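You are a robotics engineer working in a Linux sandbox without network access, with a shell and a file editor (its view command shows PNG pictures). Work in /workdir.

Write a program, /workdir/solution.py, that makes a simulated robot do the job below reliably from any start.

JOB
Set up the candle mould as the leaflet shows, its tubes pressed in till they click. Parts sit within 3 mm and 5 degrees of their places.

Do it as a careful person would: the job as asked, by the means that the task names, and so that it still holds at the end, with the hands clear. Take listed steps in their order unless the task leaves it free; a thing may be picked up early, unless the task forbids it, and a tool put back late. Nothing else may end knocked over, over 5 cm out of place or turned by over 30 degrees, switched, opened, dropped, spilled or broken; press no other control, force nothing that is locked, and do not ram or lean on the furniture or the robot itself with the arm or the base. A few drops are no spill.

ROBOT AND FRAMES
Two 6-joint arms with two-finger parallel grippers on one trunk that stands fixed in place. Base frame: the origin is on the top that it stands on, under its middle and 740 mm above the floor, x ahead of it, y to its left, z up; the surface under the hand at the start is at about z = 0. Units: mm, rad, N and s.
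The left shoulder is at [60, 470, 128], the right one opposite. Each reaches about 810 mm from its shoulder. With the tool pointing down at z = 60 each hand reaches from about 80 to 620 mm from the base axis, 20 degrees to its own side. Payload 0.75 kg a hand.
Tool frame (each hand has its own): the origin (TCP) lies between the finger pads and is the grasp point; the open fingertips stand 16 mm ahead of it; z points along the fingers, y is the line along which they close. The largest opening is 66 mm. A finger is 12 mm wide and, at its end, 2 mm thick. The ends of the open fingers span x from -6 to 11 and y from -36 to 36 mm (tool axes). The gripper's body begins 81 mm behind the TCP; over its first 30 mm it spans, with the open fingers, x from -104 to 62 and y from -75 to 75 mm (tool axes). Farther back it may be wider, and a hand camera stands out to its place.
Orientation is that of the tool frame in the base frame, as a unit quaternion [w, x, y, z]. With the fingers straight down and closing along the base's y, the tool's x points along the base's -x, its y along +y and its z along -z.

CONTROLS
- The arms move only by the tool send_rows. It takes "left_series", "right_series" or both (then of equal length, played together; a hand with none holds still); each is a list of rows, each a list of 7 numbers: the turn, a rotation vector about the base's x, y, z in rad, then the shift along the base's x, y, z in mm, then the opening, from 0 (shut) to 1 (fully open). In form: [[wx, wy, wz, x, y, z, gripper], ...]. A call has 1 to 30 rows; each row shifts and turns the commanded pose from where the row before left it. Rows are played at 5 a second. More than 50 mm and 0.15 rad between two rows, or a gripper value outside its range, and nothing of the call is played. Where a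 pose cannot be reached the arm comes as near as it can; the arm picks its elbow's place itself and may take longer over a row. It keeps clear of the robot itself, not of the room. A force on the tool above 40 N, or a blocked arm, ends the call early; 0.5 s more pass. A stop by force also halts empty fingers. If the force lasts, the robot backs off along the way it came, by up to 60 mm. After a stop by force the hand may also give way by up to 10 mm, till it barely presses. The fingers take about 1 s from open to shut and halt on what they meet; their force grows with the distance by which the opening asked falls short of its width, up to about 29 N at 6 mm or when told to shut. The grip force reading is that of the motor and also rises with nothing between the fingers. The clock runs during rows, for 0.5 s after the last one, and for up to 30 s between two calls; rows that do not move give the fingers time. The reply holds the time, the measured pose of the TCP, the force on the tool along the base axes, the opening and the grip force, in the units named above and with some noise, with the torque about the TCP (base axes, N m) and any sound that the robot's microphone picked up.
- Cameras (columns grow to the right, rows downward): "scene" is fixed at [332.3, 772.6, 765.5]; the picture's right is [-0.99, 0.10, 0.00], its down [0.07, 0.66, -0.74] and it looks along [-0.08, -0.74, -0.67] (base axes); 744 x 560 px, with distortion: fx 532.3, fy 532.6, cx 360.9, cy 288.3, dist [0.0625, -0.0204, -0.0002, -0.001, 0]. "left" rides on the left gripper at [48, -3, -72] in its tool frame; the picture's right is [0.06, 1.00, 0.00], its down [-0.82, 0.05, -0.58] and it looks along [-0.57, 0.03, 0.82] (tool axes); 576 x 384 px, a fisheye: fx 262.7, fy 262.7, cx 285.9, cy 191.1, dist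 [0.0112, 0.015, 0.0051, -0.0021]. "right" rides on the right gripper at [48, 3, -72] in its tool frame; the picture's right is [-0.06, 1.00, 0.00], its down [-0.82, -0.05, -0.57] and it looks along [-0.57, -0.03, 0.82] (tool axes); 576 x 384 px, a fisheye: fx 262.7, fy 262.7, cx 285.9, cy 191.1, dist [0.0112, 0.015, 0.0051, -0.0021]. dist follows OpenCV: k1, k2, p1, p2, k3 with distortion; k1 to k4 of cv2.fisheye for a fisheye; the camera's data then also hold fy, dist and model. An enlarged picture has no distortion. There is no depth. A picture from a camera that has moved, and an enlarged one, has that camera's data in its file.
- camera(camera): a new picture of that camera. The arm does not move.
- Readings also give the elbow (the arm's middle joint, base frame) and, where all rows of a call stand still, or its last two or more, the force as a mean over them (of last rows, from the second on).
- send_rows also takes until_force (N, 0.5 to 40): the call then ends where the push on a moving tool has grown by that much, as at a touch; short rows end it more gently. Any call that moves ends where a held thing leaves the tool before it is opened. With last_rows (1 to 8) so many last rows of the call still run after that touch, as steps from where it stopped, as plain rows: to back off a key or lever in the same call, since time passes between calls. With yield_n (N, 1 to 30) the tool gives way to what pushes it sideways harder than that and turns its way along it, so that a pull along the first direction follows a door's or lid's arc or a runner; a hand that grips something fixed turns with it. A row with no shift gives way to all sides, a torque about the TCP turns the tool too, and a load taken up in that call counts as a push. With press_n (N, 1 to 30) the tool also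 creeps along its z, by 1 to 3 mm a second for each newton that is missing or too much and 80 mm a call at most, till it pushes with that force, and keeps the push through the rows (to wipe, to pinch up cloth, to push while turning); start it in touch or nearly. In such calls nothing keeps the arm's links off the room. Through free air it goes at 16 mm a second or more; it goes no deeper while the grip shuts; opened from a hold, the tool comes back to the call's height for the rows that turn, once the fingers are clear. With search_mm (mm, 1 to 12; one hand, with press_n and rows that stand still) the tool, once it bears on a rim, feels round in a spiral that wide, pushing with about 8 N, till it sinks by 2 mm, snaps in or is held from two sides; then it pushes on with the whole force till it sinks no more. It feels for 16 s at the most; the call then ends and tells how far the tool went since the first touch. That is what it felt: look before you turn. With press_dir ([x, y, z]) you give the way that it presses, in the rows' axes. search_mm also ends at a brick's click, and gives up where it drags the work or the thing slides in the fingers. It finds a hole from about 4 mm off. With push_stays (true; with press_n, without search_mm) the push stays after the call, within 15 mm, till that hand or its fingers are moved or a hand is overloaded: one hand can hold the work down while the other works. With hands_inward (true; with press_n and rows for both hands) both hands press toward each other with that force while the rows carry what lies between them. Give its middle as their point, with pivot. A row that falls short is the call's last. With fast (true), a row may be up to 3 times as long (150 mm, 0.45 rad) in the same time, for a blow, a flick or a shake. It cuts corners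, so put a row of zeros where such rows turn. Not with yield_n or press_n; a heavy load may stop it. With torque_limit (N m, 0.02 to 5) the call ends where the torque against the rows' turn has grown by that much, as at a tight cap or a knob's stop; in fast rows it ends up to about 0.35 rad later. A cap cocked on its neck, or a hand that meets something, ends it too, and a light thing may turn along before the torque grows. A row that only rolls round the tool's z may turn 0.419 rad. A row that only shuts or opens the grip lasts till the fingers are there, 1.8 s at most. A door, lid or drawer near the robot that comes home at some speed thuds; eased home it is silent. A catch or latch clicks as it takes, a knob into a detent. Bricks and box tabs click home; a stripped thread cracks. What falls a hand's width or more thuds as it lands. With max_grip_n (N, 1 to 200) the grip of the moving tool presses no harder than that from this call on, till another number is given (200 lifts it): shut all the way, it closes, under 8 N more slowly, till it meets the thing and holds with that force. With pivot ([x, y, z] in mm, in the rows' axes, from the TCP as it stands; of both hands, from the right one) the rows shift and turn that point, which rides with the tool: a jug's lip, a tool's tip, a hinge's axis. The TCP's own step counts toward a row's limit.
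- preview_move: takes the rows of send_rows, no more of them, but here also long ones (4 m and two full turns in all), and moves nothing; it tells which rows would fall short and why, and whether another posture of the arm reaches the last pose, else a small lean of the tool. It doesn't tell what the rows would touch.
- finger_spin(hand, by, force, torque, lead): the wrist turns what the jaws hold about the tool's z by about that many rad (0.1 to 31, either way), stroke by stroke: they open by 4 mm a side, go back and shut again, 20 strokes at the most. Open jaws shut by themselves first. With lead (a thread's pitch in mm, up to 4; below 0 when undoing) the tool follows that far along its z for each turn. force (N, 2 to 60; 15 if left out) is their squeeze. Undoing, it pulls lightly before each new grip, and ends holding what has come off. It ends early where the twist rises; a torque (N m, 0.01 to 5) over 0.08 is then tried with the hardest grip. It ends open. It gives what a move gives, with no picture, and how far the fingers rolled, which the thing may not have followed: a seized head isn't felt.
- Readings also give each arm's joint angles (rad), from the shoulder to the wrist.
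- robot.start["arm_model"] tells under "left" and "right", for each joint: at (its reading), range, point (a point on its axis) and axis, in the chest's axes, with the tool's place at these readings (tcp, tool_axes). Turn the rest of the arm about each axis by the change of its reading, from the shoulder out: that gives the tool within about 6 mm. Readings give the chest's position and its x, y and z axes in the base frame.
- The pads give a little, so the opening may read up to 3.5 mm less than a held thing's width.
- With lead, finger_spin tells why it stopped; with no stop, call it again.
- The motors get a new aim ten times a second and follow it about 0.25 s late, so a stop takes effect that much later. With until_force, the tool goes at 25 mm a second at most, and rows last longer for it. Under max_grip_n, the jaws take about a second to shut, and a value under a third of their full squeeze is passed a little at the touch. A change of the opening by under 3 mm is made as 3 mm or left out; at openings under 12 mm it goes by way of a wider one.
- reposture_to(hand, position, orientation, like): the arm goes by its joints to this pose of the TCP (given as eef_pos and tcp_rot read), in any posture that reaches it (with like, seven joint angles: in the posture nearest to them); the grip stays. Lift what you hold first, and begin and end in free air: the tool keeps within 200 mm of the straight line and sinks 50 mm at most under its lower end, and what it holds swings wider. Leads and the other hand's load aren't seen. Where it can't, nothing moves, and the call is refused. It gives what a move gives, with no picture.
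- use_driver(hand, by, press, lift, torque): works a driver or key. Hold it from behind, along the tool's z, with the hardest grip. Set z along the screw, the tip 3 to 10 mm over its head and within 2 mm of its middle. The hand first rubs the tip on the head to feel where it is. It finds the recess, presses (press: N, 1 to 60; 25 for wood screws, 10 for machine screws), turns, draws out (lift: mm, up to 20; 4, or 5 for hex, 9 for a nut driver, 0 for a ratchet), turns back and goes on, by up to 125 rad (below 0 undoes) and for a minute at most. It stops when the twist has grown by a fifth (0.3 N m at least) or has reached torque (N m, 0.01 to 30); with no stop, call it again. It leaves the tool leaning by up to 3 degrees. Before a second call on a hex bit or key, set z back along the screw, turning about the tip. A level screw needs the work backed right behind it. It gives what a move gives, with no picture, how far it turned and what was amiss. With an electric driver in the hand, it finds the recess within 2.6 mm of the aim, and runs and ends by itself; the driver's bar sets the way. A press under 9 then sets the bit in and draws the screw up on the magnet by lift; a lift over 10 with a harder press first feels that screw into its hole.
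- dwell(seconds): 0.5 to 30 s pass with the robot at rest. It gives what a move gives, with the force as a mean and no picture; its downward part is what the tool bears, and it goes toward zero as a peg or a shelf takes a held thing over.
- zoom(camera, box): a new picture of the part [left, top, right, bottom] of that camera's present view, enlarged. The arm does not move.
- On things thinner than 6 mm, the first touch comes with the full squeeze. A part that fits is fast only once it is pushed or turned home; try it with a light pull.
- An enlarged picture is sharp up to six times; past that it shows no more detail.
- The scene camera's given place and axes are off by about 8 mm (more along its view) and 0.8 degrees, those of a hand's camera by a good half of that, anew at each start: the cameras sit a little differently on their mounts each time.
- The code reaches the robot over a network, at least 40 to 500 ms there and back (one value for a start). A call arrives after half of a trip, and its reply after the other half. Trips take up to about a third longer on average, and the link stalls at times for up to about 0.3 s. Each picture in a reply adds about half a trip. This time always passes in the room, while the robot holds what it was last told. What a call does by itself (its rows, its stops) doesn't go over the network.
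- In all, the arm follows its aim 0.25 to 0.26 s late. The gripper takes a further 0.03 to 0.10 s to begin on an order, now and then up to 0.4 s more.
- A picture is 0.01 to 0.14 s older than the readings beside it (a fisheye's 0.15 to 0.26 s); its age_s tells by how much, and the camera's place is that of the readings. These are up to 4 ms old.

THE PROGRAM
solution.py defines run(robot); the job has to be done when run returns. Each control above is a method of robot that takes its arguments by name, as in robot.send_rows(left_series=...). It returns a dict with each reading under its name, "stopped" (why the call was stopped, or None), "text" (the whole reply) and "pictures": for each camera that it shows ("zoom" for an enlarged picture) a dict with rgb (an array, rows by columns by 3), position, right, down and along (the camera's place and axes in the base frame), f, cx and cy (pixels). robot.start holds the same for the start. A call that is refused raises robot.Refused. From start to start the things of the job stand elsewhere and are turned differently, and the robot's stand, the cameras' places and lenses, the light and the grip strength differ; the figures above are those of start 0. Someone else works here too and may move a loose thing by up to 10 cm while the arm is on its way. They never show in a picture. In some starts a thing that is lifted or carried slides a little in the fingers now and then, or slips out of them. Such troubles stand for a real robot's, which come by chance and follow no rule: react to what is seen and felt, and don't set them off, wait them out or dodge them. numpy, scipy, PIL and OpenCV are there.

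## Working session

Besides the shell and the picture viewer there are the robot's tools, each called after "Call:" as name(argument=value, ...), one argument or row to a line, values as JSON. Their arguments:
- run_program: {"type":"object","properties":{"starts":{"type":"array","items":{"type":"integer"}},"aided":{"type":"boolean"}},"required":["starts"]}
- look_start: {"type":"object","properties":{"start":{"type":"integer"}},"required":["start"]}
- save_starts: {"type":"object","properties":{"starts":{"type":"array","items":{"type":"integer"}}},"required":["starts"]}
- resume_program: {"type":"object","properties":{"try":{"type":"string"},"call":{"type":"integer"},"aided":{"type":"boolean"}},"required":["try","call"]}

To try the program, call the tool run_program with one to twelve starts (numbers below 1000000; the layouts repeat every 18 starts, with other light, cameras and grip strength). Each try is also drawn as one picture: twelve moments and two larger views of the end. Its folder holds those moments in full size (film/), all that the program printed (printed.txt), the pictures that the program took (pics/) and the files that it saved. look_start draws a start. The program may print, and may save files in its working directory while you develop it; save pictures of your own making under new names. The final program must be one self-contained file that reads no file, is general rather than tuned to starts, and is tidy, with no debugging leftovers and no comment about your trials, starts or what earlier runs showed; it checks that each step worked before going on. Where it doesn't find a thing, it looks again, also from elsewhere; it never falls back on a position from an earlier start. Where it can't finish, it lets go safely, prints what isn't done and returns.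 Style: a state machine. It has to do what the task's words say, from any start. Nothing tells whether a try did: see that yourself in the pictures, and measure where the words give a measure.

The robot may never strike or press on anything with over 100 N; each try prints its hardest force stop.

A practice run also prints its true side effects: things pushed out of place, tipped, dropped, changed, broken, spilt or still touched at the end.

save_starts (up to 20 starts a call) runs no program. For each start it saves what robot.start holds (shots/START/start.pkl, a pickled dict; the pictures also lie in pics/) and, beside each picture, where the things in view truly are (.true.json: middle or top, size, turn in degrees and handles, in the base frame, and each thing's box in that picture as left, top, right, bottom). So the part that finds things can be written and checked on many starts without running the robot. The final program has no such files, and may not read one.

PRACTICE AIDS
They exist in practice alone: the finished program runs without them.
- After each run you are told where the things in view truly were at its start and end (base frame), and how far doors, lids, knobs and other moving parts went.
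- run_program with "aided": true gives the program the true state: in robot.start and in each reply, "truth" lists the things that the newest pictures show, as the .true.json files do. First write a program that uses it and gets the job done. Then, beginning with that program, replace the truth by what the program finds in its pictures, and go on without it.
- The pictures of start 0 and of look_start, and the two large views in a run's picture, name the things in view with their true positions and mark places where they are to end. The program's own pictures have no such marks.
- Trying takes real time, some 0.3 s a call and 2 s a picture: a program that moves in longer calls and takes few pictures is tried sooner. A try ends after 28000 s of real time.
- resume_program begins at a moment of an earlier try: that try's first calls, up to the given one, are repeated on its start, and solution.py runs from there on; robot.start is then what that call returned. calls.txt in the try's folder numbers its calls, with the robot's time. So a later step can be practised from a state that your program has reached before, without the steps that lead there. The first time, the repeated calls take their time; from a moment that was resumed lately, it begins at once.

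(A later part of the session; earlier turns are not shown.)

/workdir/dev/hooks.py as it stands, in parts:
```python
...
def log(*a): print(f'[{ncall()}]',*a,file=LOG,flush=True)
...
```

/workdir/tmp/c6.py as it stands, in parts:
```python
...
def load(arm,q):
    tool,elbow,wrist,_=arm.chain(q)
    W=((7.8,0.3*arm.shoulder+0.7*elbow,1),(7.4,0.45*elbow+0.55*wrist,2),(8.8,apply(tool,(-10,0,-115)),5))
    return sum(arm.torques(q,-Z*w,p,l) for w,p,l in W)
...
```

```bash
cd /workdir; cat src/i_plan.py src/j_scout.py src/k_hands.py
```

```text
# ------------------------------------------------------------------ choosing grasps

SEATS = {"tube": SOCKET_FLOOR, "pan": SOCKET_FLOOR + FLANGE_TOP, "bar": SOCKET_FLOOR + FLANGE_TOP + SADDLE_FLOOR}
SEATS["pin"] = SEATS["bar"] + BAR_HEIGHT - PIN_SHAFT
ENTRIES = {"tube": SOCKET_RIM - SOCKET_FLOOR, "pan": TUBE_LENGTH - FLANGE_TOP,     # how deep each goes in
           "bar": SADDLE_TOP - SADDLE_FLOOR, "pin": PIN_SHAFT}
WIDTHS = {"tube": 25.9, "pan": 52.9, "bar": 16.1, "pin": 15.6}
HOVER = 45.0
PADS, TIPS = np.array([3, 0, 5.5]), np.array([3.4, 0, 15.5])    # in the tool's axes


@dataclass
class Grasp:
    tool: np.ndarray    # the tool's pose in the part's axes
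    cost: float


def side_grasp(height, dip, cost):
    """Across a round part; with the part upright, the tool dips below level and has its camera on top."""
    turn = spin(1, (90 + dip) * DEG) @ spin(2, np.pi)
    return Grasp(pose(Z * height, turn) @ pose(-PADS), cost)


def top_grasp(along, height, lean, cost):
    """Across a long part from above; leaning raises the camera."""
    tip = (along, 0, height + 5 * abs(np.sin(lean * DEG)))
    return Grasp(pose(tip, spin(1, (180 + lean) * DEG)) @ pose(-TIPS), cost)


GRASPS = {
    "tube": [side_grasp(height, dip, abs(height - 84) / 12 + abs(dip - 27) / 7)
             for height in (60, 72, 84, 93) for dip in (5, 13, 20, 27, 35, 43)],
    "pin": [side_grasp(PIN_LENGTH - 10, dip, abs(dip - 45) / 8) for dip in (15, 25, 35, 45, 55)],
    "pan": [top_grasp(along, 3.5, lean, abs(along) / 12 + abs(lean - 10) / 10)
            for along in (-40, -20, 0, 20, 40) for lean in (-25, -10, 0, 10, 20, 30)],
    "bar": [top_grasp(along, 4.0, lean, abs(along) / 12 + abs(lean - 10) / 10)
            for along in (-50, -25, 0, 25, 50) for lean in (-25, -10, 0, 10, 20, 30)]}


def alike(kind):
    """The turns that leave a part looking the same."""
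    return pose(turn=spin(2, np.arange(0, 360, 15 if kind in ROUND else 180) * DEG))


def backed(tool, distance):
    return tool @ pose(-Z * distance)


def ease(q):
    """Grows as a posture nears the ends of the joints' ranges."""
    spare = np.minimum(q - JOINT_LOW, JOINT_HIGH - q)
    return (np.maximum(1 - spare / np.array([0.3, 0.2, 0.35, 0.2, 0.2, 0.2]), 0) ** 2).sum(-1) * 5


def crowding(room):
    """Grows as the room around the hand shrinks."""
    return np.where(room > 1.5, 40 / (np.clip(room, 1.5, 30) + 1), np.inf)


@dataclass
class Plan:
    cost: float
    arm: Arm
    thing: Thing
    grasp: np.ndarray       # the tool's pose in the thing's axes as it lies
    gap: float
    goal: np.ndarray = None  # the pose that the thing is to get
    slot: float = None


class Planner:
    def __init__(self, room):
        self.room = room

    def seat(self, kind, slot):
        return self.room.one("base").T @ pose((slot, 0, SEATS[kind]))

    def track_costs(self, arm, tracks, gap, handled=None):
        """For runs of tool poses (..., step, 4, 4): how good each is; infinite if the arm can't follow it."""
        q = arm.solve(tracks)
        smooth = np.abs(np.diff(q, axis=-2)).max((-1, -2)) < 0.9
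        q[~smooth] = np.nan
        room = self.room.clearance(arm, q, gap, handled=handled, other_arm=False).min(-1)
        return np.where(smooth, crowding(room) + ease(np.nan_to_num(q)).max(-1), np.inf)

    def taking(self, arm, thing, grasps):
        """For each grasp: its least cost, with the tool's pose on the thing and the opening for that."""
        tools = np.array([alike(thing.kind) @ grasp.tool for grasp in grasps])
        at = thing.T @ tools
        lift = PIN_BLOCK_TOP + 10 if thing.kind == "pin" else 40
        tracks = np.stack([backed(at, HOVER), backed(at, HOVER / 2), at, shifted(at, Z * lift / 2),
                           shifted(at, Z * lift)], -3)
        gaps = np.unique(np.minimum(WIDTHS[thing.kind] + np.array([7, 12, 20]), FULL_GAP))
        costs = np.array([self.track_costs(arm, tracks, gap, thing) + 40 / (gap - WIDTHS[thing.kind])
                          for gap in gaps])
        costs += 12 * np.abs(at[..., 2, 1])
        best = [np.unravel_index(costs[:, g].argmin(), costs[:, g].shape) for g in range(len(grasps))]
        return [(costs[k, g, turn] + grasps[g].cost, tools[g, turn], gaps[k]) for g, (k, turn) in enumerate(best)]

    def setting(self, arm, kind, grasps, goal, depth):
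        """For each tool pose on a part: the least cost of setting it down at the goal, and the pose for that."""
        goals = goal @ alike(kind)
        at = goals @ np.array(grasps)[:, None]
        tracks = np.stack([shifted(at, Z * (depth + 20)), shifted(at, Z * depth / 2), at,
                           backed(at, HOVER / 2), backed(at, HOVER)], -3)
        costs = self.track_costs(arm, tracks, min(WIDTHS[kind] + 14, FULL_GAP))
        return costs.min(1), goals[costs.argmin(1)]

    def plans(self, thing, slots):
        """Ways to take the thing and set it into one of the slots, the best first."""
        found = []
        for arm in self.room.rig.arms:
            takes = [take for take in self.taking(arm, thing, GRASPS[thing.kind]) if np.isfinite(take[0])]
            for slot in slots if takes else ():
                costs, goals = self.setting(arm, thing.kind, [take[1] for take in takes],
                                            self.seat(thing.kind, slot), ENTRIES[thing.kind])
                found += [Plan(cost + more, arm, thing, tool, gap, goal, slot)
                          for (cost, tool, gap), more, goal in zip(takes, costs, goals) if np.isfinite(more)]
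        return sorted(found, key=lambda plan: plan.cost)


# ------------------------------------------------------------------ looking

WANTED = {"leaflet": 1, "pin block": 1, "pin": 3, "tube block": 1, "pan": 1, "bar": 1, "tube": 3}
# For the left hand, mirrored for the right: the camera's place, its target (None: the base) and
# the bearing of its picture's top. The varied postures are what tells the joints' offsets apart.
SURVEY = (((270, 110, 400), None, -75), ((210, 300, 420), None, -60), ((130, 260, 400), (80, 220, 0), -140),
          ((150, 250, 390), None, 120), ((330, 450, 400), (320, 440, 0), 50),
          ((440, 240, 400), (470, 200, 0), 15), ((400, 170, 400), None, 0))


def ways_to_lie(thing):
    """The poses that look alike from afar."""
    if thing.kind in ROUND and abs(thing.T[2, 2]) > 0.9:
        up = flat_pose(*thing.middle[:2], 0)
        return [thing.T] if thing.kind == "pin" else [up, up @ pose(Z * TUBE_LENGTH, spin(0, np.pi))]
    centre = apply(thing.T, thing.shape.bounds()[0])
    frame = flat_pose(*centre[:2], yaw_of(thing.T[:3, 2 if thing.kind in ROUND else 0]))
    return [frame @ rest for rest in RESTS[thing.kind]]


def surround(shape, T, margin):
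    points = apply(T, shape.points[::3])
    return np.vstack([points + margin * way for way in (X, -X, Y, -Y)])


class Scout:
    """Finds the things and measures their poses with the hands' cameras."""

    def __init__(self, rig, room):
        self.rig, self.room, self.calibration = rig, room, Calibration(rig.arms)

    def park(self, arm):
        home = arm.solve(pose((330, arm.side * 450, 330), spin(1, np.pi - 0.5)))
        if np.abs(arm.q - home).max() > 0.15:
            self.room.go(arm, home)

    def take_turn(self, arm):
        self.park(self.rig.other(arm))

    def tour(self, arm):
        """Pictures of this arm's side of the table, taken from above everything."""
        self.take_turn(arm)
        self.rig.set_gap(arm, FULL_GAP)
        mirror, calibration = np.array([1, arm.side, 1]), self.calibration
        for eye, target, bearing in SURVEY:
            centre = calibration.base.T[:3, 3] if calibration.base else (230, 0, 0)
            q = self.room.viewpoints(arm, eye * mirror, centre if target is None else target * mirror, TALLEST)
            if len(q):
                tops = -(arm.chain(q)[0] @ arm.mount)[:, :3, 1]
                self.room.go(arm, q[np.argmax(tops @ (rot(Z * bearing * DEG) @ X * mirror))], TALLEST)
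                yield self.rig.view(arm)

    def calibrate(self, view):
        arm, calibration = view.arm, self.calibration
        if not calibration.knows_mount(arm):
            tips = np.array(list(itertools.product(both(18), both(48), (16, -22))))
            calibration.see_fingers(self.rig.view(arm, apply(arm.tool, tips)))
        if not calibration.sightings:
            found = Chart([place_view(view)], reach=400).matches("base", 1, 0.6)
            calibration.base = Thing("base", found[0][1]) if found else None
        base = calibration.base
        if base and len(Outline(place_view(view), base.shape, base.T, [view.fingers]).points) > 350:
            calibration.see_base(self.rig.view(arm, surround(base.shape, base.T, 40)))

    def first_survey(self):
        views = []
        for arm in self.rig.arms:
            for view in self.tour(arm):
                views.append(view)
                self.calibrate(view)
        if min(map(self.calibration.count, self.rig.arms)) < 2:
            return False
        self.room.things = [self.calibration.base]
        chart = Chart([place_view(view) for view in views])
        self.room.table = chart.table_outline()
        find_things(chart, self.room, {**WANTED, "tube": 0})
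        self.calibration.see_landmarks(views, self.room)
        self.find([place_view(view) for view in views])
        return True

    def missing(self):
        return {kind: count - len(self.room.all(kind)) for kind, count in WANTED.items()}

    def find(self, views, middle=(270, 0), reach=630):
        if max(self.missing().values()) > 0:
            find_things(Chart(views, middle, reach), self.room, self.missing())

    def refresh(self, view):
        """Forget the loose things that are not where they were, and find them anew in the view."""
        for thing in list(self.room.things):
            if thing.slot is None and thing.kind in MARKS and thing is not view.arm.holding:
                share = agreement([view], thing, self.room.fixed + self.room.scenery(thing))
                if share is not None and share < 0.4:
                    self.room.things.remove(thing)
        self.find([view], view.eye, 420)

    def face(self, point, arms=None, distance=250.0, without=()):
        """Bring a camera to look down at a point; gives that arm."""
        options = []
        for arm in arms or self.rig.arms:
            inward = unit((arm.shoulder - point) * (1, 1, 0))
            for far, back, aside in itertools.product((1, 1.3), (0, 0.3, 0.6), (0, -0.3, 0.3)):
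                eye = point + far * distance * unit(Z + back * inward + aside * np.cross(Z, inward))
                hidden = any(shape.blocks(apply(inv(T), [point]), apply(inv(T), eye))[0]
                             for shape, T in self.room.fixed + self.room.scenery(*without))
                for q in self.room.viewpoints(arm, eye, point, SAFE_HEIGHT)[::2]:
                    cost = np.abs(q - arm.q).sum() + ease(q) + 5 * (far + back + abs(aside)) + 20 * hidden
                    options.append((cost + np.linalg.norm(point - arm.shoulder) / 60, arm, q))
        if not options:
            raise Stopped("no camera can look there")
        _, arm, q = min(options, key=lambda option: option[0])
        self.take_turn(arm)
        self.rig.set_gap(arm, FULL_GAP)
        self.room.go(arm, q)
        return arm

    def fit(self, view, thing, ways, T=None):
        others = [view.fingers, *self.room.scenery(thing, view.arm.holding)]
        if view.arm.holding not in (None, thing):
            others.append((view.arm.holding.shape, view.tool @ view.arm.in_hand))
        return fit_shape([(view, others)], thing.shape, thing.T if T is None else T, ways)

    def examine(self, thing):
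        """Look closely at a loose thing to learn which way round it lies."""
        arm = self.face(thing.middle, without=[thing])
        view = self.rig.view(arm, surround(thing.shape, thing.T, 18))
        fits = [self.fit(view, thing, table_ways(T, thing.middle, 3.5, 4), T) for T in ways_to_lie(thing)]
        best = max(fits, key=lambda fit: fit.evidence)
        thing.sure = best.good(0.6)
        if thing.sure:
            thing.T = best.T
        return thing.sure

    def measure(self, arm, thing, view=None):
        """The pose of a thing close to the hand as that hand's camera sees it, or None."""
        view = view or self.rig.view(arm, surround(thing.shape, thing.T, 10))
        for shift, turn in ((2.5, 1.5), (6, 5)):
            ways = np.vstack([table_ways(thing.T, thing.middle, shift, turn, 1.3),
                              turns(thing.T, thing.middle, X * 0.4 * DEG, Y * 0.4 * DEG)])
            fit = self.fit(view, thing, ways)
            if fit.good(0.6):
                return fit.T
        return None

    def measure_held(self, arm, view):
        """Update the pose of the held part in the hand."""
        T, (x, y, z) = view.tool @ arm.in_hand, view.tool[:3, :3].T
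        for play in (1, 2.5):
            ways = np.vstack([slides(x * 2.5 * play, z * 2 * play, y * 0.5),
                              turns(T, apply(view.tool, PADS), y * 3 * play * DEG, z * 1.5 * DEG, x * DEG)])
            fit = fit_shape([(view, [view.fingers])], arm.holding.shape, T, ways)
            if fit.good(0.6):
                arm.in_hand = inv(view.tool) @ fit.T
                return True
        return False


# ------------------------------------------------------------------ handling

class Failed(Exception):
    """A step did not work."""


def squared(T, goal, kind):
    """The goal, turned about its axis so that the part looks the same but has least far to turn."""
    if kind in ROUND:
        return pose(goal[:3, 3], turn_onto(T[:3, 2], goal[:3, 2]) @ T[:3, :3])
    return max(goal @ alike(kind), key=lambda G: G[:3, 0] @ T[:3, 0])


class Hands:
    """Takes parts and sets them in, correcting each move by what the hand's camera sees."""

    def __init__(self, rig, room, scout, planner):
        self.rig, self.room, self.scout, self.planner = rig, room, scout, planner

    def go_above(self, arm, tool, heights):
        for height, back in itertools.product(heights, (0, 30)):
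            q = arm.solve(shifted(backed(tool, back), Z * height))
            load = arm.holding and (arm.holding.kind, arm.in_hand)
            if self.room.clearance(arm, q, load=load) > 8:
                return self.room.go(arm, q)
        self.room.go(arm, arm.solve(tool))

    def take(self, plan):
        arm, thing, rig = plan.arm, plan.thing, self.rig
        self.scout.take_turn(arm)
        rig.set_gap(arm, FULL_GAP)
        self.go_above(arm, backed(thing.T @ plan.grasp, HOVER), (130, 90, 50))
        self.scout.refresh(rig.view(arm))
        if thing not in self.room.things:
            raise Failed(f"the {thing.kind} has been moved")
        rig.set_gap(arm, plan.gap)
        for distance in (HOVER, 20):
            tool = backed(thing.T @ plan.grasp, distance)
            rig.line(arm, tool, 20)
            rig.settle(arm, tool, within=1.0)
            seen = self.scout.measure(arm, thing)
            if seen is None:
                raise Failed(f"the {thing.kind} is not under the hand")
            thing.T = seen
        tool = thing.T @ plan.grasp
        rig.settle(arm, backed(tool, 18), TIPS, 0.7)
        rig.line(arm, tool, 7)
        rig.settle(arm, tool, TIPS, 0.8, 2)
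        rig.set_gap(arm, 0)
        if abs(arm.gap - WIDTHS[thing.kind] + 1.5) > 4:
            raise Failed(f"the fingers missed the {thing.kind}")
        arm.holding, arm.in_hand = thing, inv(arm.tool) @ thing.T
        arm.in_hand[1, 3] -= (inv(arm.tool) @ np.r_[thing.middle, 1])[1]
        rig.line(arm, shifted(arm.tool, Z * (PIN_BLOCK_TOP + 10 if thing.kind == "pin" else 40)), 8)
        view = rig.view(arm, surround(thing.shape, arm.tool @ arm.in_hand, 8))
        if not self.scout.measure_held(arm, view):
            raise Failed(f"the {thing.kind} is not in the hand as it should be")

    def support(self, kind, slot):
        """What the part is to rest on, and its seat in that thing's axes."""
        if kind == "tube":
            return self.room.one("base"), pose((slot, 0, SOCKET_FLOOR))
        if kind == "pan":
            return Thing("stand", self.room.one("base").T), pose(Z * SEATS["pan"])
        if kind == "bar":
            return self.room.one("pan"), pose(Z * SADDLE_FLOOR)
        bar = self.room.one("bar")
        return bar, pose((slot * np.sign(bar.T[:3, 0] @ self.room.one("base").T[:3, 0]), 0, BAR_HEIGHT - PIN_SHAFT))

    def line_up(self, plan):
        """Bring the held part just over its place; gives the part's pose when it is home."""
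        arm, thing, rig = plan.arm, plan.thing, self.rig
        support, seat = self.support(thing.kind, plan.slot)
        goal, depth = plan.goal, ENTRIES[thing.kind]
        self.go_above(arm, shifted(goal @ inv(arm.in_hand), Z * depth), (40, 25))
        for height in (16, 6, 5, 5):
            tool = shifted(goal @ inv(arm.in_hand), Z * (depth + height))
            rig.line(arm, tool, 8)
            rig.settle(arm, tool, arm.in_hand[:3, 3])
            view = rig.view(arm, np.vstack([surround(thing.shape, arm.tool @ arm.in_hand, 5),
                                            surround(support.shape, support.T, 0)]))
            if not self.scout.measure_held(arm, view):
                raise Failed(f"the {thing.kind} is not in the hand as it should be")
            seen = self.scout.measure(arm, support, view)
            if seen is None:
                raise Failed(f"the place for the {thing.kind} cannot be made out")
            held = arm.tool @ arm.in_hand
            goal = squared(held, seen @ seat, thing.kind)
            off = twist_between(held, goal)
            if height < 10 and np.linalg.norm(off[3:5]) < 1.0 and np.linalg.norm(off[:3]) < 1.2 * DEG:
                break
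        return goal
```

```bash
cd /workdir; cat src/g_find.py src/h_calib.py dev/hooks.py dev/x2.py dev/rec.py
```

```text
# ------------------------------------------------------------------ finding things by their colours

# Logarithms of red / green, blue / green and green, less those of the table: middle and spread.
COLOURS = {"table": ((0, 0, -0.05), (0.045, 0.04, 0.45)),
           "grey": ((0.23, 0, -0.15), (0.075, 0.045, 0.6)),
           "brown": ((0.6, -0.37, -0.5), (0.11, 0.16, 0.3)),
           "pale": ((0.41, -0.28, 0.03), (0.055, 0.06, 0.25)),
           "blue": ((-0.08, 0.22, -0.65), (0.14, 0.08, 0.45)),
           "red": ((1.15, -0.11, -0.92), (0.22, 0.09, 0.4)),
           "black": ((0.2, 0, -1.8), (0.15, 0.1, 0.3))}
TABLE_TOP = np.array([(x, y, 0.0) for x in range(-40, 461, 10) for y in range(-520, 521, 10)])

# Things on the table as patches: colour, weight, height, middle (along, across) and size (along, across).
PATTERNS = {
    "base": (("brown", 1, 18, 0, 0, 204, 80),),
    "tube": (("grey", 1.6, 14, 0, 0, 118, 22), ("grey", -1.2, 14, 0, 0, 146, 50)),
    "pan": (("blue", 1.3, 14, 0, 0, 188, 52),),
    "bar": (("brown", 1.6, 14, 0, 0, 178, 14), ("brown", -1.2, 14, 0, 0, 202, 38)),
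    "pin": (("red", 0.8, 7, 65, 0, 14, 11), ("grey", 0.7, 7, -12, 0, 120, 5),
            ("grey", -0.7, 7, -12, 0, 120, 23)),
    "tube block": (("pale", 1.5, 18, 0, 0, 178, 48), ("pale", -0.8, 18, 0, 0, 210, 80)),
    "pin block": (("pale", 1.5, 48, 0, 0, 168, 48), ("pale", -0.8, 48, 0, 0, 200, 80)),
    "leaflet": (("grey", 0.25, 18, 0, -87, 410, 12), ("grey", 0.25, 100, 0, -45, 410, 12),
                ("grey", 0.25, 230, 0, 21, 410, 12), ("table", 0.25, 0, 0, -115, 420, 20))}
# Points of each thing that show its colour from all sides.
MARKS = {kind: (colour, np.array(list(itertools.product(*axes)), float)) for kind, colour, *axes in (
    ("tube", "grey", [0], [0], range(8, 113, 8)), ("pan", "blue", range(-84, 85, 14), (-21, 21), [6]),
    ("bar", "brown", (-82, -72, -45, -30, -15, 15, 30, 45, 72, 82), [0], [9]), ("pin", "red", [0], [0], (137, 141)),
    ("tube block", "pale", (-82, -30, 30, 82), (-16, 16), [20]), ("pin block", "pale", (-76, -30, 30, 76), (-16, 16), [46]),
    ("leaflet", "grey", range(-200, 201, 40), [-90], [13]))}


def pixel_rays(view):
    """The direction of every other pixel, in the base's axes."""
    v, u = np.mgrid[0:view.rgb.shape[0]:2, 0:view.rgb.shape[1]:2] + 0.5
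    return (lens_rays(view.lens, np.c_[u.ravel(), v.ravel()]) @ view.T[:3, :3].T).reshape(u.shape + (3,))


def hidden_by(shape, T, eye, rays):
    centre, radius = shape.bounds()
    centre = apply(T, centre) - eye
    near = rays @ centre > (np.sqrt(centre @ centre - radius ** 2) if centre @ centre > radius ** 2 else -np.inf)
    near[near] = shape.blocks(apply(inv(T), eye + 2000 * rays[near]), apply(inv(T), eye))
    return near


def free_pixels(view):
    """Every other pixel of a hand camera's view: 1 where the robot is not in the way."""
    if view.free is None:
        rays = pixel_rays(view)
        hidden = hidden_by(*view.fingers, view.eye, rays) | (rays @ view.T[:3, 2] < 0.45)
        for centre, radius in zip(*view.other_arm):
            centre = centre - view.eye
            hidden |= rays @ centre > np.sqrt(max(centre @ centre - radius ** 2, 0))
        view.free = 1 - cv2.dilate(hidden.astype(np.uint8), np.ones((5, 5), np.uint8))
    return view.free


def in_sight(view, points, free=None):
    ahead = (points - view.eye) @ view.T[:3, 2] > 10
    return ahead & (sample(free_pixels(view) if free is None else free, view.project(points) / 2 - 0.25) > 0)


def colour_logs(view):
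    logs = np.log(cv2.GaussianBlur(view.rgb.astype(np.float32), (0, 0), 0.8) + 8)
    return logs @ np.array([[1, 0, 0], [-1, -1, 1], [0, 1, 0]], np.float32)


def colour_shares(view):
    """For each colour, how likely it is at every pixel."""
    if view.colours is None:
        logs = colour_logs(view)
        table = sample(logs, view.project(TABLE_TOP[in_sight(view, TABLE_TOP)]))
        logs = logs - np.median(table[table[:, 0] <= np.percentile(table[:, 0], 60)], 0)
        odds = np.array([np.exp(-0.5 * (((logs - middle) / spread) ** 2).sum(2)) / np.prod(spread) ** 0.5
                         for middle, spread in COLOURS.values()], np.float32)
        view.colours = dict(zip(COLOURS, odds / (odds.sum(0) + 0.02)))
    return view.colours


class Chart:
    """The colours of some views, laid onto level planes over the table."""
    CELL = 3.5

    def __init__(self, views, middle=(270, 0), reach=630):
        self.views, self.planes = views, {}
        self.free = [free_pixels(view).copy() for view in views]
        self.rays = [pixel_rays(view) for view in views]
        steps = np.arange(-reach, reach + 1, self.CELL)
        self.cells = np.array(middle[:2]) + np.stack(np.meshgrid(steps, steps), -1)
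        self.allowed = np.ones(self.cells.shape[:2], bool)
        self.sights = {}

    def leave_out(self, scenery):
        """Don't count the pixels that show these things."""
        for view, free, rays in zip(self.views, self.free, self.rays):
            for shape, T in scenery:
                free[hidden_by(shape, T, view.eye, rays)] = 0
        if scenery:
            self.planes.clear()

    def plane(self, colour, z):
        if z not in self.sights:
            points = np.dstack([self.cells, np.full(self.cells.shape[:2], z)])
            self.sights[z] = [(view.project(points).astype(np.float32),
                               (np.maximum(unit(view.eye - points)[..., 2], 0) ** 4).astype(np.float32))
                              for view in self.views]
        if (colour, z) not in self.planes:
            total, weights = 0, 1e-4
            for view, free, (pixels, steep) in zip(self.views, self.free, self.sights[z]):
                weight = steep * sample(free, pixels / 2 - 0.25)
                total, weights = total + weight * sample(colour_shares(view)[colour], pixels), weights + weight
            self.planes[colour, z] = total / weights
        return self.planes[colour, z]

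    def table_outline(self):
        table = cv2.erode((self.plane("table", 0) > 0.6).astype(np.uint8), np.ones((7, 7), np.uint8))
        _, labels, stats, _ = cv2.connectedComponentsWithStats(table)
        points = self.cells[(stats[labels, cv2.CC_STAT_AREA] > 1500) & (table > 0)]
        return ConvexHull(points).equations

    def peaks(self, score, count, least, apart):
        """The best cells of a score, as (score, row, column)."""
        score, found = np.float32(score * self.allowed), []
        while len(found) < count and score.max() > least:
            i, j = np.unravel_index(score.argmax(), score.shape)
            found.append((score[i, j], i, j))
            cv2.circle(score, (int(j), int(i)), int(apart / self.CELL), 0, -1)
        return found

    def matches(self, kind, count, least=0.45):
        """The likeliest places of a pattern, as (score, pose on the table)."""
        size = len(self.cells)
        side = int(1.42 * size) | 1
        best, yaws = np.zeros((size, size), np.float32), np.zeros((size, size))
        lopsided = any(patch[3] or patch[4] for patch in PATTERNS[kind])
        for degrees in range(0, 360 if lopsided else 180, 3 if kind in ("pin", "tube") else 6):
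            level = cv2.getRotationMatrix2D(((size - 1) / 2, (size - 1) / 2), degrees, 1)
            level[:, 2] += (side - size) / 2
            score = 0
            for colour, weight, z, along, across, *patch in PATTERNS[kind]:
                offset = np.array([[0, 0, along], [0, 0, across]]) / self.CELL
                turned = cv2.warpAffine(self.plane(colour, z), level - offset, (side, side))
                score = score + weight * cv2.blur(turned, tuple(int(p / self.CELL) | 1 for p in patch))
            score = cv2.warpAffine(score, level, (size, size), flags=cv2.INTER_LINEAR | cv2.WARP_INVERSE_MAP)
            best, yaws = np.maximum(best, score), np.where(score > best, degrees * DEG, yaws)
        return [(s, flat_pose(*self.cells[i, j], yaws[i, j])) for s, i, j in self.peaks(best, count, least, 24)]

    def posts(self, colour, heights, radius, count, least=0.35):
        """The likeliest places of a round upright thing, as (score, pose on the table)."""
        inner, outer = (int(k * radius / self.CELL) | 1 for k in (1.4, 4))
        layers = [self.plane(colour, z) for z in heights]
        score = np.min([1.2 * cv2.blur(a, (inner, inner)) - 0.8 * cv2.blur(a, (outer, outer))
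                        for a in layers], 0)
        return [(s, flat_pose(*self.cells[i, j], 0)) for s, i, j in self.peaks(score, count, least, 30)]


def agreement(views, thing, scenery=()):
    """How much of the thing has its colour in the views that show its place; None if there are none."""
    colour, points = MARKS[thing.kind]
    points, shares = apply(thing.T, points), []
    for view in views:
        seen = in_sight(view, points) & (unit(view.eye - points)[:, 2] > 0.5)
        for shape, T in scenery:
            seen[seen] = ~shape.blocks(apply(inv(T), points[seen]), apply(inv(T), view.eye))
        if seen.mean() > 0.5:
            shares.append(sample(colour_shares(view)[colour], view.project(points[seen])).mean())
    return np.mean(shares) if shares else None


def table_ways(T, middle, shift, turn, height=1.0):
    return np.vstack([slides(X * shift, Y * shift, Z * height), turns(T, middle, Z * turn * DEG)])


def guesses(chart, kind, count):
    """Poses that a thing of this kind may have, the likeliest first."""
    if kind == "pin":
        yield from (shifted(T, Z * PIN_IN_BLOCK) for _, T in chart.posts("red", (141, 148), 7.8, count + 2))
    found = [(score, T @ RESTS[kind][0]) for score, T in chart.matches(kind, 3 * count + 1)]
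    if kind == "tube":
        found += chart.posts("grey", (14, 48, 100), 13, count)
    yield from (T for _, T in sorted(found, key=lambda guess: -guess[0]))


def sharpened(views, thing, scenery):
    """The thing's pose by its edges in the view that shows it best."""
    points = apply(thing.T, thing.shape.points[::4])
    view = max(views, key=lambda v: in_sight(v, points).mean() ** 2 * unit(v.eye - thing.middle)[2]
               / np.linalg.norm(v.eye - thing.middle))
    ways = table_ways(thing.T, thing.middle, *((20, 3, 2) if thing.kind == "leaflet" else (3.5, 3, 1)))
    fit = fit_shape([(view, [view.fingers, *scenery])], thing.shape, thing.T, ways, 3)
    return fit.T if fit.good(0.65, 25) else thing.T


def find_things(chart, room, wanted):
    """Add to the room what the chart shows of the things wanted (kind: how many)."""
    if room.table is not None:
        chart.allowed = (chart.cells @ room.table[:, :2].T + room.table[:, 2]).max(-1) < -10
    chart.leave_out(room.fixed + room.scenery())
    for kind, count in wanted.items():
        found = []
        for T in guesses(chart, kind, count) if count > 0 else ():
            thing = Thing(kind, T)
            if DEBUG: print("   ", kind, thing.middle.round(), room.overlaps(thing), agreement(chart.views, thing, room.scenery()))
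            if not room.overlaps(thing) and (agreement(chart.views, thing, room.scenery()) or 0) > 0.5:
                if kind != "tube":
                    thing.T = sharpened(chart.views, thing, room.scenery())
                found.append(thing)
                room.things.append(thing)
            if len(found) == count:
                break
        chart.leave_out([(thing.shape, thing.T) for thing in found])
DEBUG=False


# ------------------------------------------------------------------ calibration

def camera_ways(view, T, angle, shift):
    """The ways in which a thing seems off because the camera's pose is."""
    return np.vstack([turns(T, view.eye, *np.eye(3) * angle * DEG), slides(*np.eye(3) * shift)])


class Calibration:
    """The joints' offsets, the cameras' mounts and the things' places that best explain what was seen."""
    OFFSETS = np.array([1.0, 0.6, 1.0, 2.5, 2.5, 2.5]) * DEG
    TIP = pose((0, 0, 10))

    def __init__(self, arms):
        self.arms, self.base, self.sightings, self.bearings = arms, None, [], []
        self.mounts = {arm: (arm.given_mount, np.r_[np.full(3, 0.45 * DEG), 5, 5, 5]) for arm in arms}

    def count(self, arm):
        return sum(view.arm is arm for view, *_ in self.sightings)

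    def knows_mount(self, arm):
        return self.mounts[arm][0] is not arm.given_mount

    def see_fingers(self, view):
        """Learn where the camera sits from the fingers in its picture."""
        view.T = view.tool @ view.arm.given_mount
        fit = fit_shape([(view, ())], view.fingers[0], view.tool, camera_ways(view, view.tool, 0.5, 5))
        if fit.good(0.85):
            view.arm.mount = inv(fit.T) @ view.T
            self.mounts[view.arm] = view.arm.mount, np.r_[np.full(3, 0.45 * DEG), 0.4, 0.4, 0.7]
        return fit.good(0.85)

    def see_base(self, view, scenery=()):
        """The base is large and rigid enough to tell the camera's whole pose."""
        doubt = ((2.8, 10), (1.8, 7), (1.3, 5), (1.0, 4))[min(self.count(view.arm), 3)]
        fit = Fit(self.base.T)
        for _ in range(3):
            fit = max(fit, fit_shape([(view, [view.fingers, *scenery])], self.base.shape, fit.T,
                                     camera_ways(view, fit.T, *doubt), 6), key=lambda f: f.merit)
            if fit.good(0.87):
                break
        if fit.good(0.75, 200):
            slack = np.vstack([turns(fit.T, view.eye, *np.eye(3) * 0.08 * DEG),
                               turns(fit.T, fit.T[:3, 3], X * 0.5 * DEG, Y * 0.5 * DEG, Z * 0.15 * DEG),
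                               slides(*0.3 * np.eye(3), 0.007 * (fit.T[:3, 3] - view.eye))])
            whiten = np.linalg.inv(np.linalg.cholesky(2 * fit.cov + slack.T @ slack))
            self.sightings.append((view, view.T, fit.T, whiten))
            self.solve()
        return fit

    def see_landmarks(self, views, room):
        """Other things tell the directions in which the cameras saw them."""
        for view, thing in itertools.product(views, room.things):
            if thing.kind in ("tube", "leaflet") or unit(view.eye - thing.middle)[2] < 0.5:
                continue
            if in_sight(view, apply(thing.T, thing.shape.points[::4])).mean() > 0.8:
                ways = np.vstack([turns(thing.T, view.eye, *view.T[:3, :2].T * 0.6 * DEG),
                                  turns(thing.T, thing.middle, Z * DEG)])
                fit = fit_shape([(view, [view.fingers, *room.scenery(thing)])], thing.shape, thing.T, ways, 2)
                if fit.good(0.7):
                    self.bearings.append((view, thing, unit(apply(inv(view.T), Thing(thing.kind, fit.T).middle))))
        self.solve()

    def unpack(self, x):
        found = {}
        for arm, own in zip(self.arms, x[:24].reshape(2, 12)):
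            mount, play = self.mounts[arm]
            found[arm] = own[:6] * self.OFFSETS, twisted(self.TIP, own[6:] * play) @ inv(self.TIP) @ mount
        return found

    def solve(self):
        things = list(dict.fromkeys([self.base] + [thing for _, thing, _ in self.bearings]))
        views = list(dict.fromkeys(seen[0] for seen in self.sightings + self.bearings))
        middles = {thing: thing.middle for thing in things}

        def moves(x):
            return dict(zip(things, np.c_[x[25:].reshape(-1, 2), np.zeros(len(things))]))

        def misses(x):
            found, shifts = self.unpack(x), moves(x)
            back = {v: inv(v.arm.chain(v.motors + found[v.arm][0])[0] @ found[v.arm][1]) for v in views}
            base = twisted(self.base.T, np.r_[Z * x[24], shifts[self.base]])
            errors = [whiten @ twist_between(seen, camera @ back[view] @ base)
                      for view, camera, seen, whiten in self.sightings]
            errors += [(unit(apply(back[view], middles[thing] + shifts[thing])) - seen) / (0.12 * DEG)
                       for view, thing, seen in self.bearings]
            return np.concatenate([x[:24], x[24:] / 1e3] + [e / (1 + e @ e / 10) ** 0.3 for e in errors])

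        x = least_squares(misses, np.zeros(25 + 2 * len(things)), method="lm", xtol=1e-4, ftol=1e-4).x
        for arm, (offset, mount) in self.unpack(x).items():
            arm.offset, arm.mount = offset, mount
        for thing, shift in moves(x).items():
            thing.T = twisted(thing.T, np.r_[Z * x[24] * (thing is self.base), shift])


# ---- development hooks (not part of the final program)
import sys,os,pickle,time,traceback
sys.path.insert(0,'/workdir/dev')
from rec import Rec
np.set_printoptions(precision=2,suppress=True,linewidth=170)
LOG=open('out.txt','w'); REC=[None]
def ncall(): return len(REC[0].log)-1
def log(*a): print(f'[{ncall()}]',*a,file=LOG,flush=True)
def dd(t): return np.r_[t[:3]/DEG,t[3:]].round(1)
def _draw(view,shape,T,others):
    im=view.rgb[:,:,::-1].copy(); o=Outline(view,shape,T,others)
    if len(o.pixels):
        w,g=view.edges_across(o.pixels,o.normals,4); hit=((np.abs(w)<1.5)&(g>0.3)).any(1)
        for p,h in zip(o.pixels,hit): cv2.circle(im,(int(p[0]*8+.5),int(p[1]*8+.5)),7,(0,255,0) if h else (255,0,255),-1,cv2.LINE_AA,3)
    return im
_fit=fit_shape; NF=[0]
def fit_shape(views,shape,T0,ways,tries=4):
    f=_fit(views,shape,T0,ways,tries); who=sys._getframe(1).f_code.co_name
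    if who not in('see_landmarks','sharpened','see_base','see_fingers'):
        if who=='fit': who=sys._getframe(2).f_code.co_name
        name=[k for k,s in SHAPES.items() if s is shape]; NF[0]+=1; os.makedirs('fits',exist_ok=True); v,others=views[0]
        log(f'   fit{NF[0]}',who,name[0] if name else '?',f'{f.score:.2f} n{f.count} m{f.merit:.2f}',dd(twist_between(T0,f.T)))
        cv2.imwrite(f'fits/{NF[0]}.jpg',_draw(v,shape,f.T,others))
        pickle.dump(dict(call=ncall(),kind=name[0] if name else None,T0=T0,T=f.T,ways=ways,cam=v.T,tool=v.tool,gap=v.gap,who=who,lens={k:x for k,x in v.lens.items() if k!='rgb'},
            others=[([k for k,s in SHAPES.items() if s is sh] or ['fingers'])[0:1]+[T] for sh,T in others]),open(f'fits/{NF[0]}.pkl','wb'))
    return f
_settle=Rig.settle
def settle(self,arm,goal,point=(0,0,0),*a,**k):
    n=ncall(); e0=np.linalg.norm(apply(arm.tool,point)-apply(goal,point)); _settle(self,arm,goal,point,*a,**k)
    log(f'   settle {e0:.1f} ->',(apply(arm.tool,point)-apply(goal,point)).round(1),(twist_between(goal,arm.tool)[:3]/DEG).round(1),ncall()-n)
Rig.settle=settle
def last(): return [r for n,k,r in REC[0].log if 'clock' in r][-1]
def save_state(job,name):
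    r=job.rig.robot; job.rig.robot=None; c=job.scout.calibration; keep=c.sightings,c.bearings; c.sightings,c.bearings=[],[]
    job.ncall=ncall()+getattr(job,'call0',0); open(f'state_{name}.pkl','wb').write(_dumps(job)); job.rig.robot=r; c.sightings,c.bearings=keep; log('STATE',name,job.ncall)
import io
class _P(pickle.Pickler):
    def persistent_id(s,o): return o.__name__ if isinstance(o,type) and globals().get(o.__name__) is o and o.__module__==__name__ else None
class _U(pickle.Unpickler):
    def persistent_load(s,n): return globals()[n]
def _dumps(o):
    import copyreg
    class P(_P):
        def reducer_override(s,x):
            if type(x).__module__==__name__ and not isinstance(x,type) and hasattr(x,'__dict__'): return (copyreg._reconstructor,(type(x),object,None),x.__dict__)
            return NotImplemented
    b=io.BytesIO(); P(b).dump(o); return b.getvalue()
def load_state(path,robot):
    job=_U(open(path,'rb')).load(); job.rig.robot=robot; job.call0=job.ncall
    job.room.fixed=Room(job.rig).fixed
    return job
def resumed(robot):
    return load_state(open('/workdir/tmp/resume').read().strip(),robot) if robot.start['clock']>1 else None
class Job:
    def __init__(s,robot):
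        s.rig=Rig(robot); s.room=Room(s.rig); s.scout=Scout(s.rig,s.room); s.planner=Planner(s.room); s.hands=Hands(s.rig,s.room,s.scout,s.planner)
def run(robot):
    R=REC[0]=Rec(robot)
    try:
        J=resumed(R)
        if not J:
            J=Job(R); J.scout.first_survey(); log([(t.kind,t.middle.round()) for t in J.room.things])
            for t in J.room.all('tube'): log('examine',J.scout.examine(t))
            save_state(J,'surveyed')
        rig=J.rig
        plan=min([p for t in J.room.all('tube') for p in J.planner.plans(t,SLOTS)[:1]],key=lambda p:p.cost); arm=plan.arm
        J.hands.take(plan); log('gap',arm.gap,last()[arm.name+'_grip_force'],arm.in_hand[:3,2:].T)
        goal=J.hands.line_up(plan); J.plan=plan; J.goal=goal; save_state(J,'lined')
        def rep(tag):
            r=last(); T=arm.tool@arm.in_hand; log(tag,dd(twist_between(goal,T)),r[arm.name+'_wrist_force'],r.get(arm.name+'_mean force'),arm.gap,[l for l in r['text'].split('\n') if not l.startswith(('left_','right_','chest','clock'))])
        tool=goal@inv(arm.in_hand)
        for h in (19,14,9,4,0):
            rig.line(arm,shifted(tool,Z*h),2.5); rep(f'h{h}')
        for F in (5,10,15,20,25,30):
            rig.push(arm,arm.tool,-Z*F,goal[:3,3]); rep(f'F{F}')
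            if 'click' in rig.heard: break
        rig.relax(arm); rep('relax')
        J.scout.measure_held(arm,rig.view(arm,surround(plan.thing.shape,goal,30))); rep('seen')
        rig.set_gap(arm,40); arm.holding=None; rig.line(arm,backed(arm.tool,45)); rig.view(arm,surround(plan.thing.shape,goal,30))
    except Exception: log(traceback.format_exc())
    finally: R.save()
import pickle,time,os,glob
class Rec:
    def __init__(s,robot): s.r=robot; s.log=[]; s.Refused=robot.Refused; s.start=robot.start; s.add('start',{},robot.start)
    def add(s,n,k,r):
        d={a:b for a,b in r.items() if a!='pictures'}
        d['pictures']={c:{a:b for a,b in p.items() if a!='rgb' or n=='start'} for c,p in r.get('pictures',{}).items()}
        s.log.append((n,k,d))
    def __getattr__(s,n):
        def f(**k):
            try: r=getattr(s.r,n)(**k)
            except s.Refused as e:
                s.log.append((n,k,{'refused':str(e),'pictures':{}})); raise
            s.add(n,k,r); return r
        return f
    def save(s): pickle.dump(s.log,open('log.pkl','wb'))
def rundir(run):
    if isinstance(run,int): return sorted(glob.glob(f'/workdir/runs/*_start{run}'))[-1]
    return f'/workdir/runs/{run}'
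def load_log(run):
    import cv2
    d=rundir(run); L=pickle.load(open(d+'/log.pkl','rb'))
    files=sorted([f for f in glob.glob(d+'/pics/*.png') if not os.path.basename(f).startswith('000_')],key=lambda f:int(os.path.basename(f).split('_')[0]))
    need=[(i,c,p) for i,(n,k,r) in enumerate(L) for c,p in r['pictures'].items() if 'rgb' not in p]
    for (i,c,p),f in zip(need,files[-len(need):]):
        assert f.endswith(c+'.png'),(i,c,f)
        p['rgb']=cv2.imread(f)[:,:,::-1]; p['file']=f
    return L
class End(BaseException): pass
class Replay:
    class Refused(Exception): pass
    def __init__(s,run,stop=None): s.log=load_log(run); s.start=s.log[0][2]; s.i=0; s.stop=stop or len(s.log)-1
    def __getattr__(s,n):
        def f(**k):
            if s.i>=s.stop: raise End('end of log')
            s.i+=1; m,kk,r=s.log[s.i]
            if m!=n: raise End(f'diverged at {s.i}: {n} vs {m}')
            if 'refused' in r: raise s.Refused(r['refused'])
            return r
        return f
```

```bash
cd /workdir; cat dev/dv.py | head -110; ls runs/011_start38 runs/011_start38/film runs/011_start38/fits; python3 - <<'E'
import pickle
L=pickle.load(open('runs/011_start38/log.pkl','rb'))
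for i in range(57,len(L)):
    n,k,r=L[i]
    print(i,n,{a:r.get(a) for a in ('clock','left_eef_pos','left_opening','left_grip_force','left_wrist_force','stopped')}, len(k.get('left_series',[])))
print(L[-1][2]['text'])
print(L[-2][2]['text'])
E
```

```text
import sys,pickle,glob,time; sys.path.insert(0,'/workdir/dev')
for f in sorted(glob.glob('/workdir/src/[a-y]_*.py')): exec(compile(open(f).read(),f,'exec'))
import kin0
np.set_printoptions(precision=2,suppress=True,linewidth=160)
def draw(view,items,scale=1.0,others=()):
    im=cv2.resize(view.rgb[:,:,::-1],None,fx=scale,fy=scale,interpolation=cv2.INTER_CUBIC).copy()
    for i,(sh,T) in enumerate(items):
        o=Outline(view,sh,T,[x for j,x in enumerate(items) if j!=i]+list(others))
        if not len(o.pixels): continue
        w,g=view.edges_across(o.pixels,o.normals,4); hit=((np.abs(w)<1.5)&(g>0.3)).any(1)
        for p,h in zip(o.pixels,hit):
            p=(p+0.5)*scale-0.5
            cv2.circle(im,(int(p[0]*8+.5),int(p[1]*8+.5)),8,(0,255,0) if h else (255,0,255),-1,cv2.LINE_AA,3)
    return im
def mont(ims,cols,w,out='/workdir/tmp/m1.png',labels=None):
    o=[]
    for i,im in enumerate(ims):
        im=cv2.resize(im,(w,int(im.shape[0]*w/im.shape[1])),interpolation=cv2.INTER_AREA if w<im.shape[1] else cv2.INTER_CUBIC)
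        if labels: cv2.putText(im,str(labels[i]),(4,14),0,0.45,(0,255,255),1)
        o.append(im)
    H=max(i.shape[0] for i in o); o=[np.vstack([i,np.zeros((H-i.shape[0],w,3),np.uint8)]) for i in o]
    while len(o)%cols: o.append(o[0]*0)
    cv2.imwrite(out,np.vstack([np.hstack(o[i:i+cols]) for i in range(0,len(o),cols)]))
def shots(run):
    out=[]; last=None
    for i,(n,k,d) in enumerate(pickle.load(open(f'/workdir/runs/{run}/log.pkl','rb'))):
        if 'left_eef_pos' in d: last=d
        if n in('zoom','camera'): out.append(dict(i=i,kind=n,cam=k['camera'],pic=list(d['pictures'].values())[0],read=last,args=k))
    return out
def readT(r,h): return pose(r[h+'_eef_pos'],kin0.q2R(r[h+'_tcp_rot']))
from scipy.spatial import cKDTree
def fit_geom(fn,g,free,items,ways_fn,blurs=(6,4,3,2,1.5,1.1,1,1),verbose=True):
    "items: list of [view,T,others]; g: dict"
    g=dict(g)
    for blur in blurs:
        sh=fn(g); H=np.eye(len(free))*0.3; b=np.zeros(len(free)); keep=[]
        pert=[fn({**g,k:g[k]+1e-4}) for k in free]
        for it in items:
            v,T,oth=it; o=Outline(v,sh,T,oth)
            if len(o.pixels)<12: continue
            eye=apply(inv(T),v.eye); P=apply(T,sh.outline(eye)[0]); idx=cKDTree(P).query(o.points)[1]
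            Jg=[]
            for p in pert:
                Q=apply(T,p.outline(eye)[0])
                Jg.append(((v.project(Q[idx])-o.pixels)*o.normals).sum(1)/1e-4 if len(Q)==len(P) else np.zeros(len(idx)))
            Jg=np.array(Jg).T; ways=ways_fn(v,T); Jp=o.across@ways.T
            wh,we=v.edges_across(o.pixels,o.normals,int(2.5*blur+3)); be=we*np.exp(-wh**2/(2*blur**2)); shr=be/(be.sum(1,keepdims=True)+.12)
            w=shr.sum(1); r=(shr*wh).sum(1)
            A=np.linalg.inv(Jp.T@(Jp*w[:,None])+np.eye(len(ways))); Bm=Jp.T@(Jg*w[:,None]); c=Jp.T@r
            H+=Jg.T@(Jg*w[:,None])-Bm.T@A@Bm; b+=Jg.T@r-Bm.T@A@c; keep.append((it,A,Bm,c,ways))
        d=np.linalg.solve(H,b)
        for k,x in zip(free,d): g[k]+=x
        for it,A,Bm,c,ways in keep: it[1]=twisted(it[1],(A@(c-Bm@d))@ways)
    if verbose: print({k:round(float(x),2) for k,x in g.items()})
    return g
def camways(v,T,a=3,s=8): return np.vstack([turns(T,v.eye,X*a*DEG,Y*a*DEG,Z*a*DEG),slides(X*s,Y*s,Z*s)])
from rec import *
import cam0
def log_views(run):
    "rig and hand views of a logged run"
    L=load_log(run)
    class F: start=L[0][2]
    rig=Rig(F); out=[]
    for i,(n,k,r) in enumerate(L):
        if 'left_eef_pos' in r:
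            for a in rig.arms: a.read(r)
        if n in('camera','zoom') and k['camera']!='scene':
            class G:
                camera=zoom=staticmethod(lambda **k: r)
            rig.robot=G; a=rig.arms[k['camera']=='right']
            v=rig.view(a,None if n=='camera' else np.zeros((2,3))); v.i=i; v.kind=n; out.append(v)
    return rig,out
WANT={'leaflet':1,'pin block':1,'pin':3,'tube block':1,'pan':1,'bar':1,'tube':3}
def calibrated(run,fresh=False):
    import os
    rig,V=log_views(run); room=Room(rig)
    F=[v for v in V if v.kind=='camera']; Zs=[v for v in V if v.kind=='zoom']
    cf=rundir(run)+'/cal2.pkl'
    if os.path.exists(cf) and not fresh:
        d=pickle.load(open(cf,'rb')); room.things=[Thing(k,T) for k,T in d[2]]; room.table=d[3]
        for a,(o,m) in zip(rig.arms,d[:2]): a.offset,a.mount=o,m
    else:
        cal=Calibration(rig.arms); t=[time.time()]
        for a in rig.arms:
            v=[z for z in Zs if z.arm is a][0]; Zs.remove(v); cal.see_fingers(v)
        base=cal.base=Thing('base',Chart([place_view(F[0])]).matches('base',1)[0][1]); room.things.append(base)
        for v in Zs: cal.see_base(place_view(v))
        t.append(time.time())
        c=Chart([place_view(v) for v in F]); room.table=c.table_outline(); find_things(c,room,{k:n for k,n in WANT.items() if k!='tube'}); t.append(time.time())
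        cal.see_landmarks(F,room); t.append(time.time())
        find_things(Chart([place_view(v) for v in F]),room,{'tube':3}); t.append(time.time()); print(np.diff(t).round(1),len(cal.bearings),end=' ')
        pickle.dump([(a.offset,a.mount) for a in rig.arms]+[[(t.kind,t.T) for t in room.things],room.table],open(cf,'wb'))
    return rig,[place_view(v) for v in F],room
NAMES={'mould tube':'tube','pouring pan':'pan','wick bar':'bar','wick pin':'pin'}
def true_things(s):
    out=[]
    for t in cam0.truth(s%18):
        k=NAMES.get(t['name'],t['name']); x,y,z=t['centre']; a=t['yaw']*DEG
        if k=='tube': T=flat_pose(x,y,0) if t['tilt']<45 else flat_pose(x,y,a-np.pi/2)@pose((-60,0,12.95),rot(Y*88.23*DEG))
        elif k=='pin': T=flat_pose(x,y,0,5.5)
        else: T=flat_pose(x,y,a)
        if not any(o.kind==k and np.linalg.norm(o.T[:3,3]-T[:3,3])<3 for o in out): out.append(Thing(k,T))
    return out
runs/011_start38:
calls.txt
film
film.png
fits
log.pkl
out.txt
pics
printed.txt
solution.py
state_surveyed.pkl

runs/011_start38/film:
00_0s.png
01_15s.png
02_29s.png
03_36s.png
04_53s.png
05_70s.png
06_83s.png
07_96s.png
08_129s.png
09_138s.png
10_162s.png
11_172s.png

runs/011_start38/fits:
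1.jpg
1.pkl
2.jpg
2.pkl
3.jpg
3.pkl
4.jpg
4.pkl
5.jpg
5.pkl
6.jpg
6.pkl
7.jpg
7.pkl
8.jpg
8.pkl
57 zoom {'clock': None, 'left_eef_pos': None, 'left_opening': None, 'left_grip_force': None, 'left_wrist_force': None, 'stopped': None} 0
58 send_rows {'clock': 162.3, 'left_eef_pos': [302.8, 462.9, 38.2], 'left_opening': 45.9, 'left_grip_force': 0.1, 'left_wrist_force': [-2.8, 0.5, 0.2], 'stopped': None} 5
59 zoom {'clock': None, 'left_eef_pos': None, 'left_opening': None, 'left_grip_force': None, 'left_wrist_force': None, 'stopped': None} 0
60 send_rows {'clock': 164.8, 'left_eef_pos': [302.5, 463.8, 35.3], 'left_opening': 45.9, 'left_grip_force': 0.0, 'left_wrist_force': [-0.2, 0.8, -0.7], 'stopped': None} 4
61 send_rows {'clock': 166.9, 'left_eef_pos': [296.5, 469.0, 18.8], 'left_opening': 45.9, 'left_grip_force': 0.2, 'left_wrist_force': [0.1, -0.4, -1.0], 'stopped': None} 6
62 send_rows {'clock': 168.8, 'left_eef_pos': [296.4, 469.0, 18.9], 'left_opening': 24.9, 'left_grip_force': 32.9, 'left_wrist_force': [-1.9, 0.0, -0.3], 'stopped': None} 3
63 send_rows {'clock': 171.5, 'left_eef_pos': [295.6, 468.2, 58.7], 'left_opening': 0.0, 'left_grip_force': 25.6, 'left_wrist_force': [-1.7, -0.8, 0.7], 'stopped': 'stopped in row 9 (left hand): the held thing left the tool; the commanded pose is now the measured one'} 9
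clock: 171.5
left_eef_pos: [295.6, 468.2, 58.7]
left_tcp_rot: [-0.059, 0.917, -0.349, -0.185]
left_wrist_force: [-1.7, -0.8, 0.7]
left_wrist_torque: [-0.13, -0.06, 0.0]
left_opening: 0.0
left_grip_force: 25.6
left_joint angles: [0.164, 0.01, 0.0, 2.222, -0.195, 1.26, 2.67]
left_elbow: [122.0, 459.8, 427.1]
right_eef_pos: [325.3, -446.1, 329.2]
right_tcp_rot: [0.228, 0.044, 0.972, 0.031]
right_wrist_force: [0.4, 0.2, 0.0]
right_wrist_torque: [-0.03, -0.01, 0.03]
right_opening: 66.0
right_grip_force: 0.1
right_joint angles: [0.089, -0.555, 0.0, 1.808, 0.0, 1.426, 0.18]
right_elbow: [-47.0, -479.8, 414.0]
left joints allow a turn about the tool's z of: [5.585, -0.349]
chest position: [0.1, 0.1, 127.8]
chest axes: [[1.0, 0.0, 0.0], [0.0, 1.0, 0.0], [0.0, 0.0, 1.0]]
stopped in row 9 (left hand): the held thing left the tool; the commanded pose is now the measured one
clock: 168.8
left_eef_pos: [296.4, 469.0, 18.9]
left_tcp_rot: [-0.062, 0.918, -0.345, -0.184]
left_wrist_force: [-1.9, 0.0, -0.3]
left_mean force: [-0.85, 0.6, -0.2]
left_wrist_torque: [-0.11, -0.17, -0.04]
left_opening: 24.9
left_grip_force: 32.9
left_joint angles: [0.166, 0.108, 0.0, 2.267, -0.211, 1.119, 2.714]
left_elbow: [150.9, 454.9, 419.9]
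right_eef_pos: [325.3, -446.1, 329.2]
right_tcp_rot: [0.228, 0.044, 0.972, 0.031]
right_wrist_force: [-0.3, -0.5, 0.6]
right_mean force: [0.16, -0.2, 0.18]
right_wrist_torque: [0.01, 0.01, 0.0]
right_opening: 66.0
right_grip_force: 0.0
right_joint angles: [0.089, -0.555, 0.0, 1.808, 0.0, 1.426, 0.18]
right_elbow: [-47.0, -479.8, 414.0]
left joints allow a turn about the tool's z of: [5.76, -0.349]
chest position: [0.1, 0.1, 127.8]
chest axes: [[1.0, 0.0, 0.0], [0.0, 1.0, 0.0], [0.0, 0.0, 1.0]]
```

```bash
cd /workdir; cat tmp/mont.py; python3 tmp/mont.py tmp/m1.png 2 700 runs/011_start38/film/10_162s.png runs/011_start38/film/11_172s.png runs/011_start38/fits/7.jpg runs/011_start38/fits/8.jpg
```

```text
import sys,cv2,numpy as np
out=sys.argv[1]; cols=int(sys.argv[2]); w=int(sys.argv[3]); fs=sys.argv[4:]
ims=[]
for f in fs:
    im=cv2.imread(f); h=int(im.shape[0]*w/im.shape[1]); im=cv2.resize(im,(w,h),interpolation=cv2.INTER_AREA if w<im.shape[1] else cv2.INTER_CUBIC)
    cv2.putText(im,f.split('/')[-1][:-4],(4,14),0,0.45,(0,255,255),1); ims.append(im)
H=max(i.shape[0] for i in ims)
ims=[np.vstack([i,np.zeros((H-i.shape[0],w,3),np.uint8)]) for i in ims]
while len(ims)%cols: ims.append(ims[0]*0)
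cv2.imwrite(out,np.vstack([np.hstack(ims[i:i+cols]) for i in range(0,len(ims),cols)]))
```

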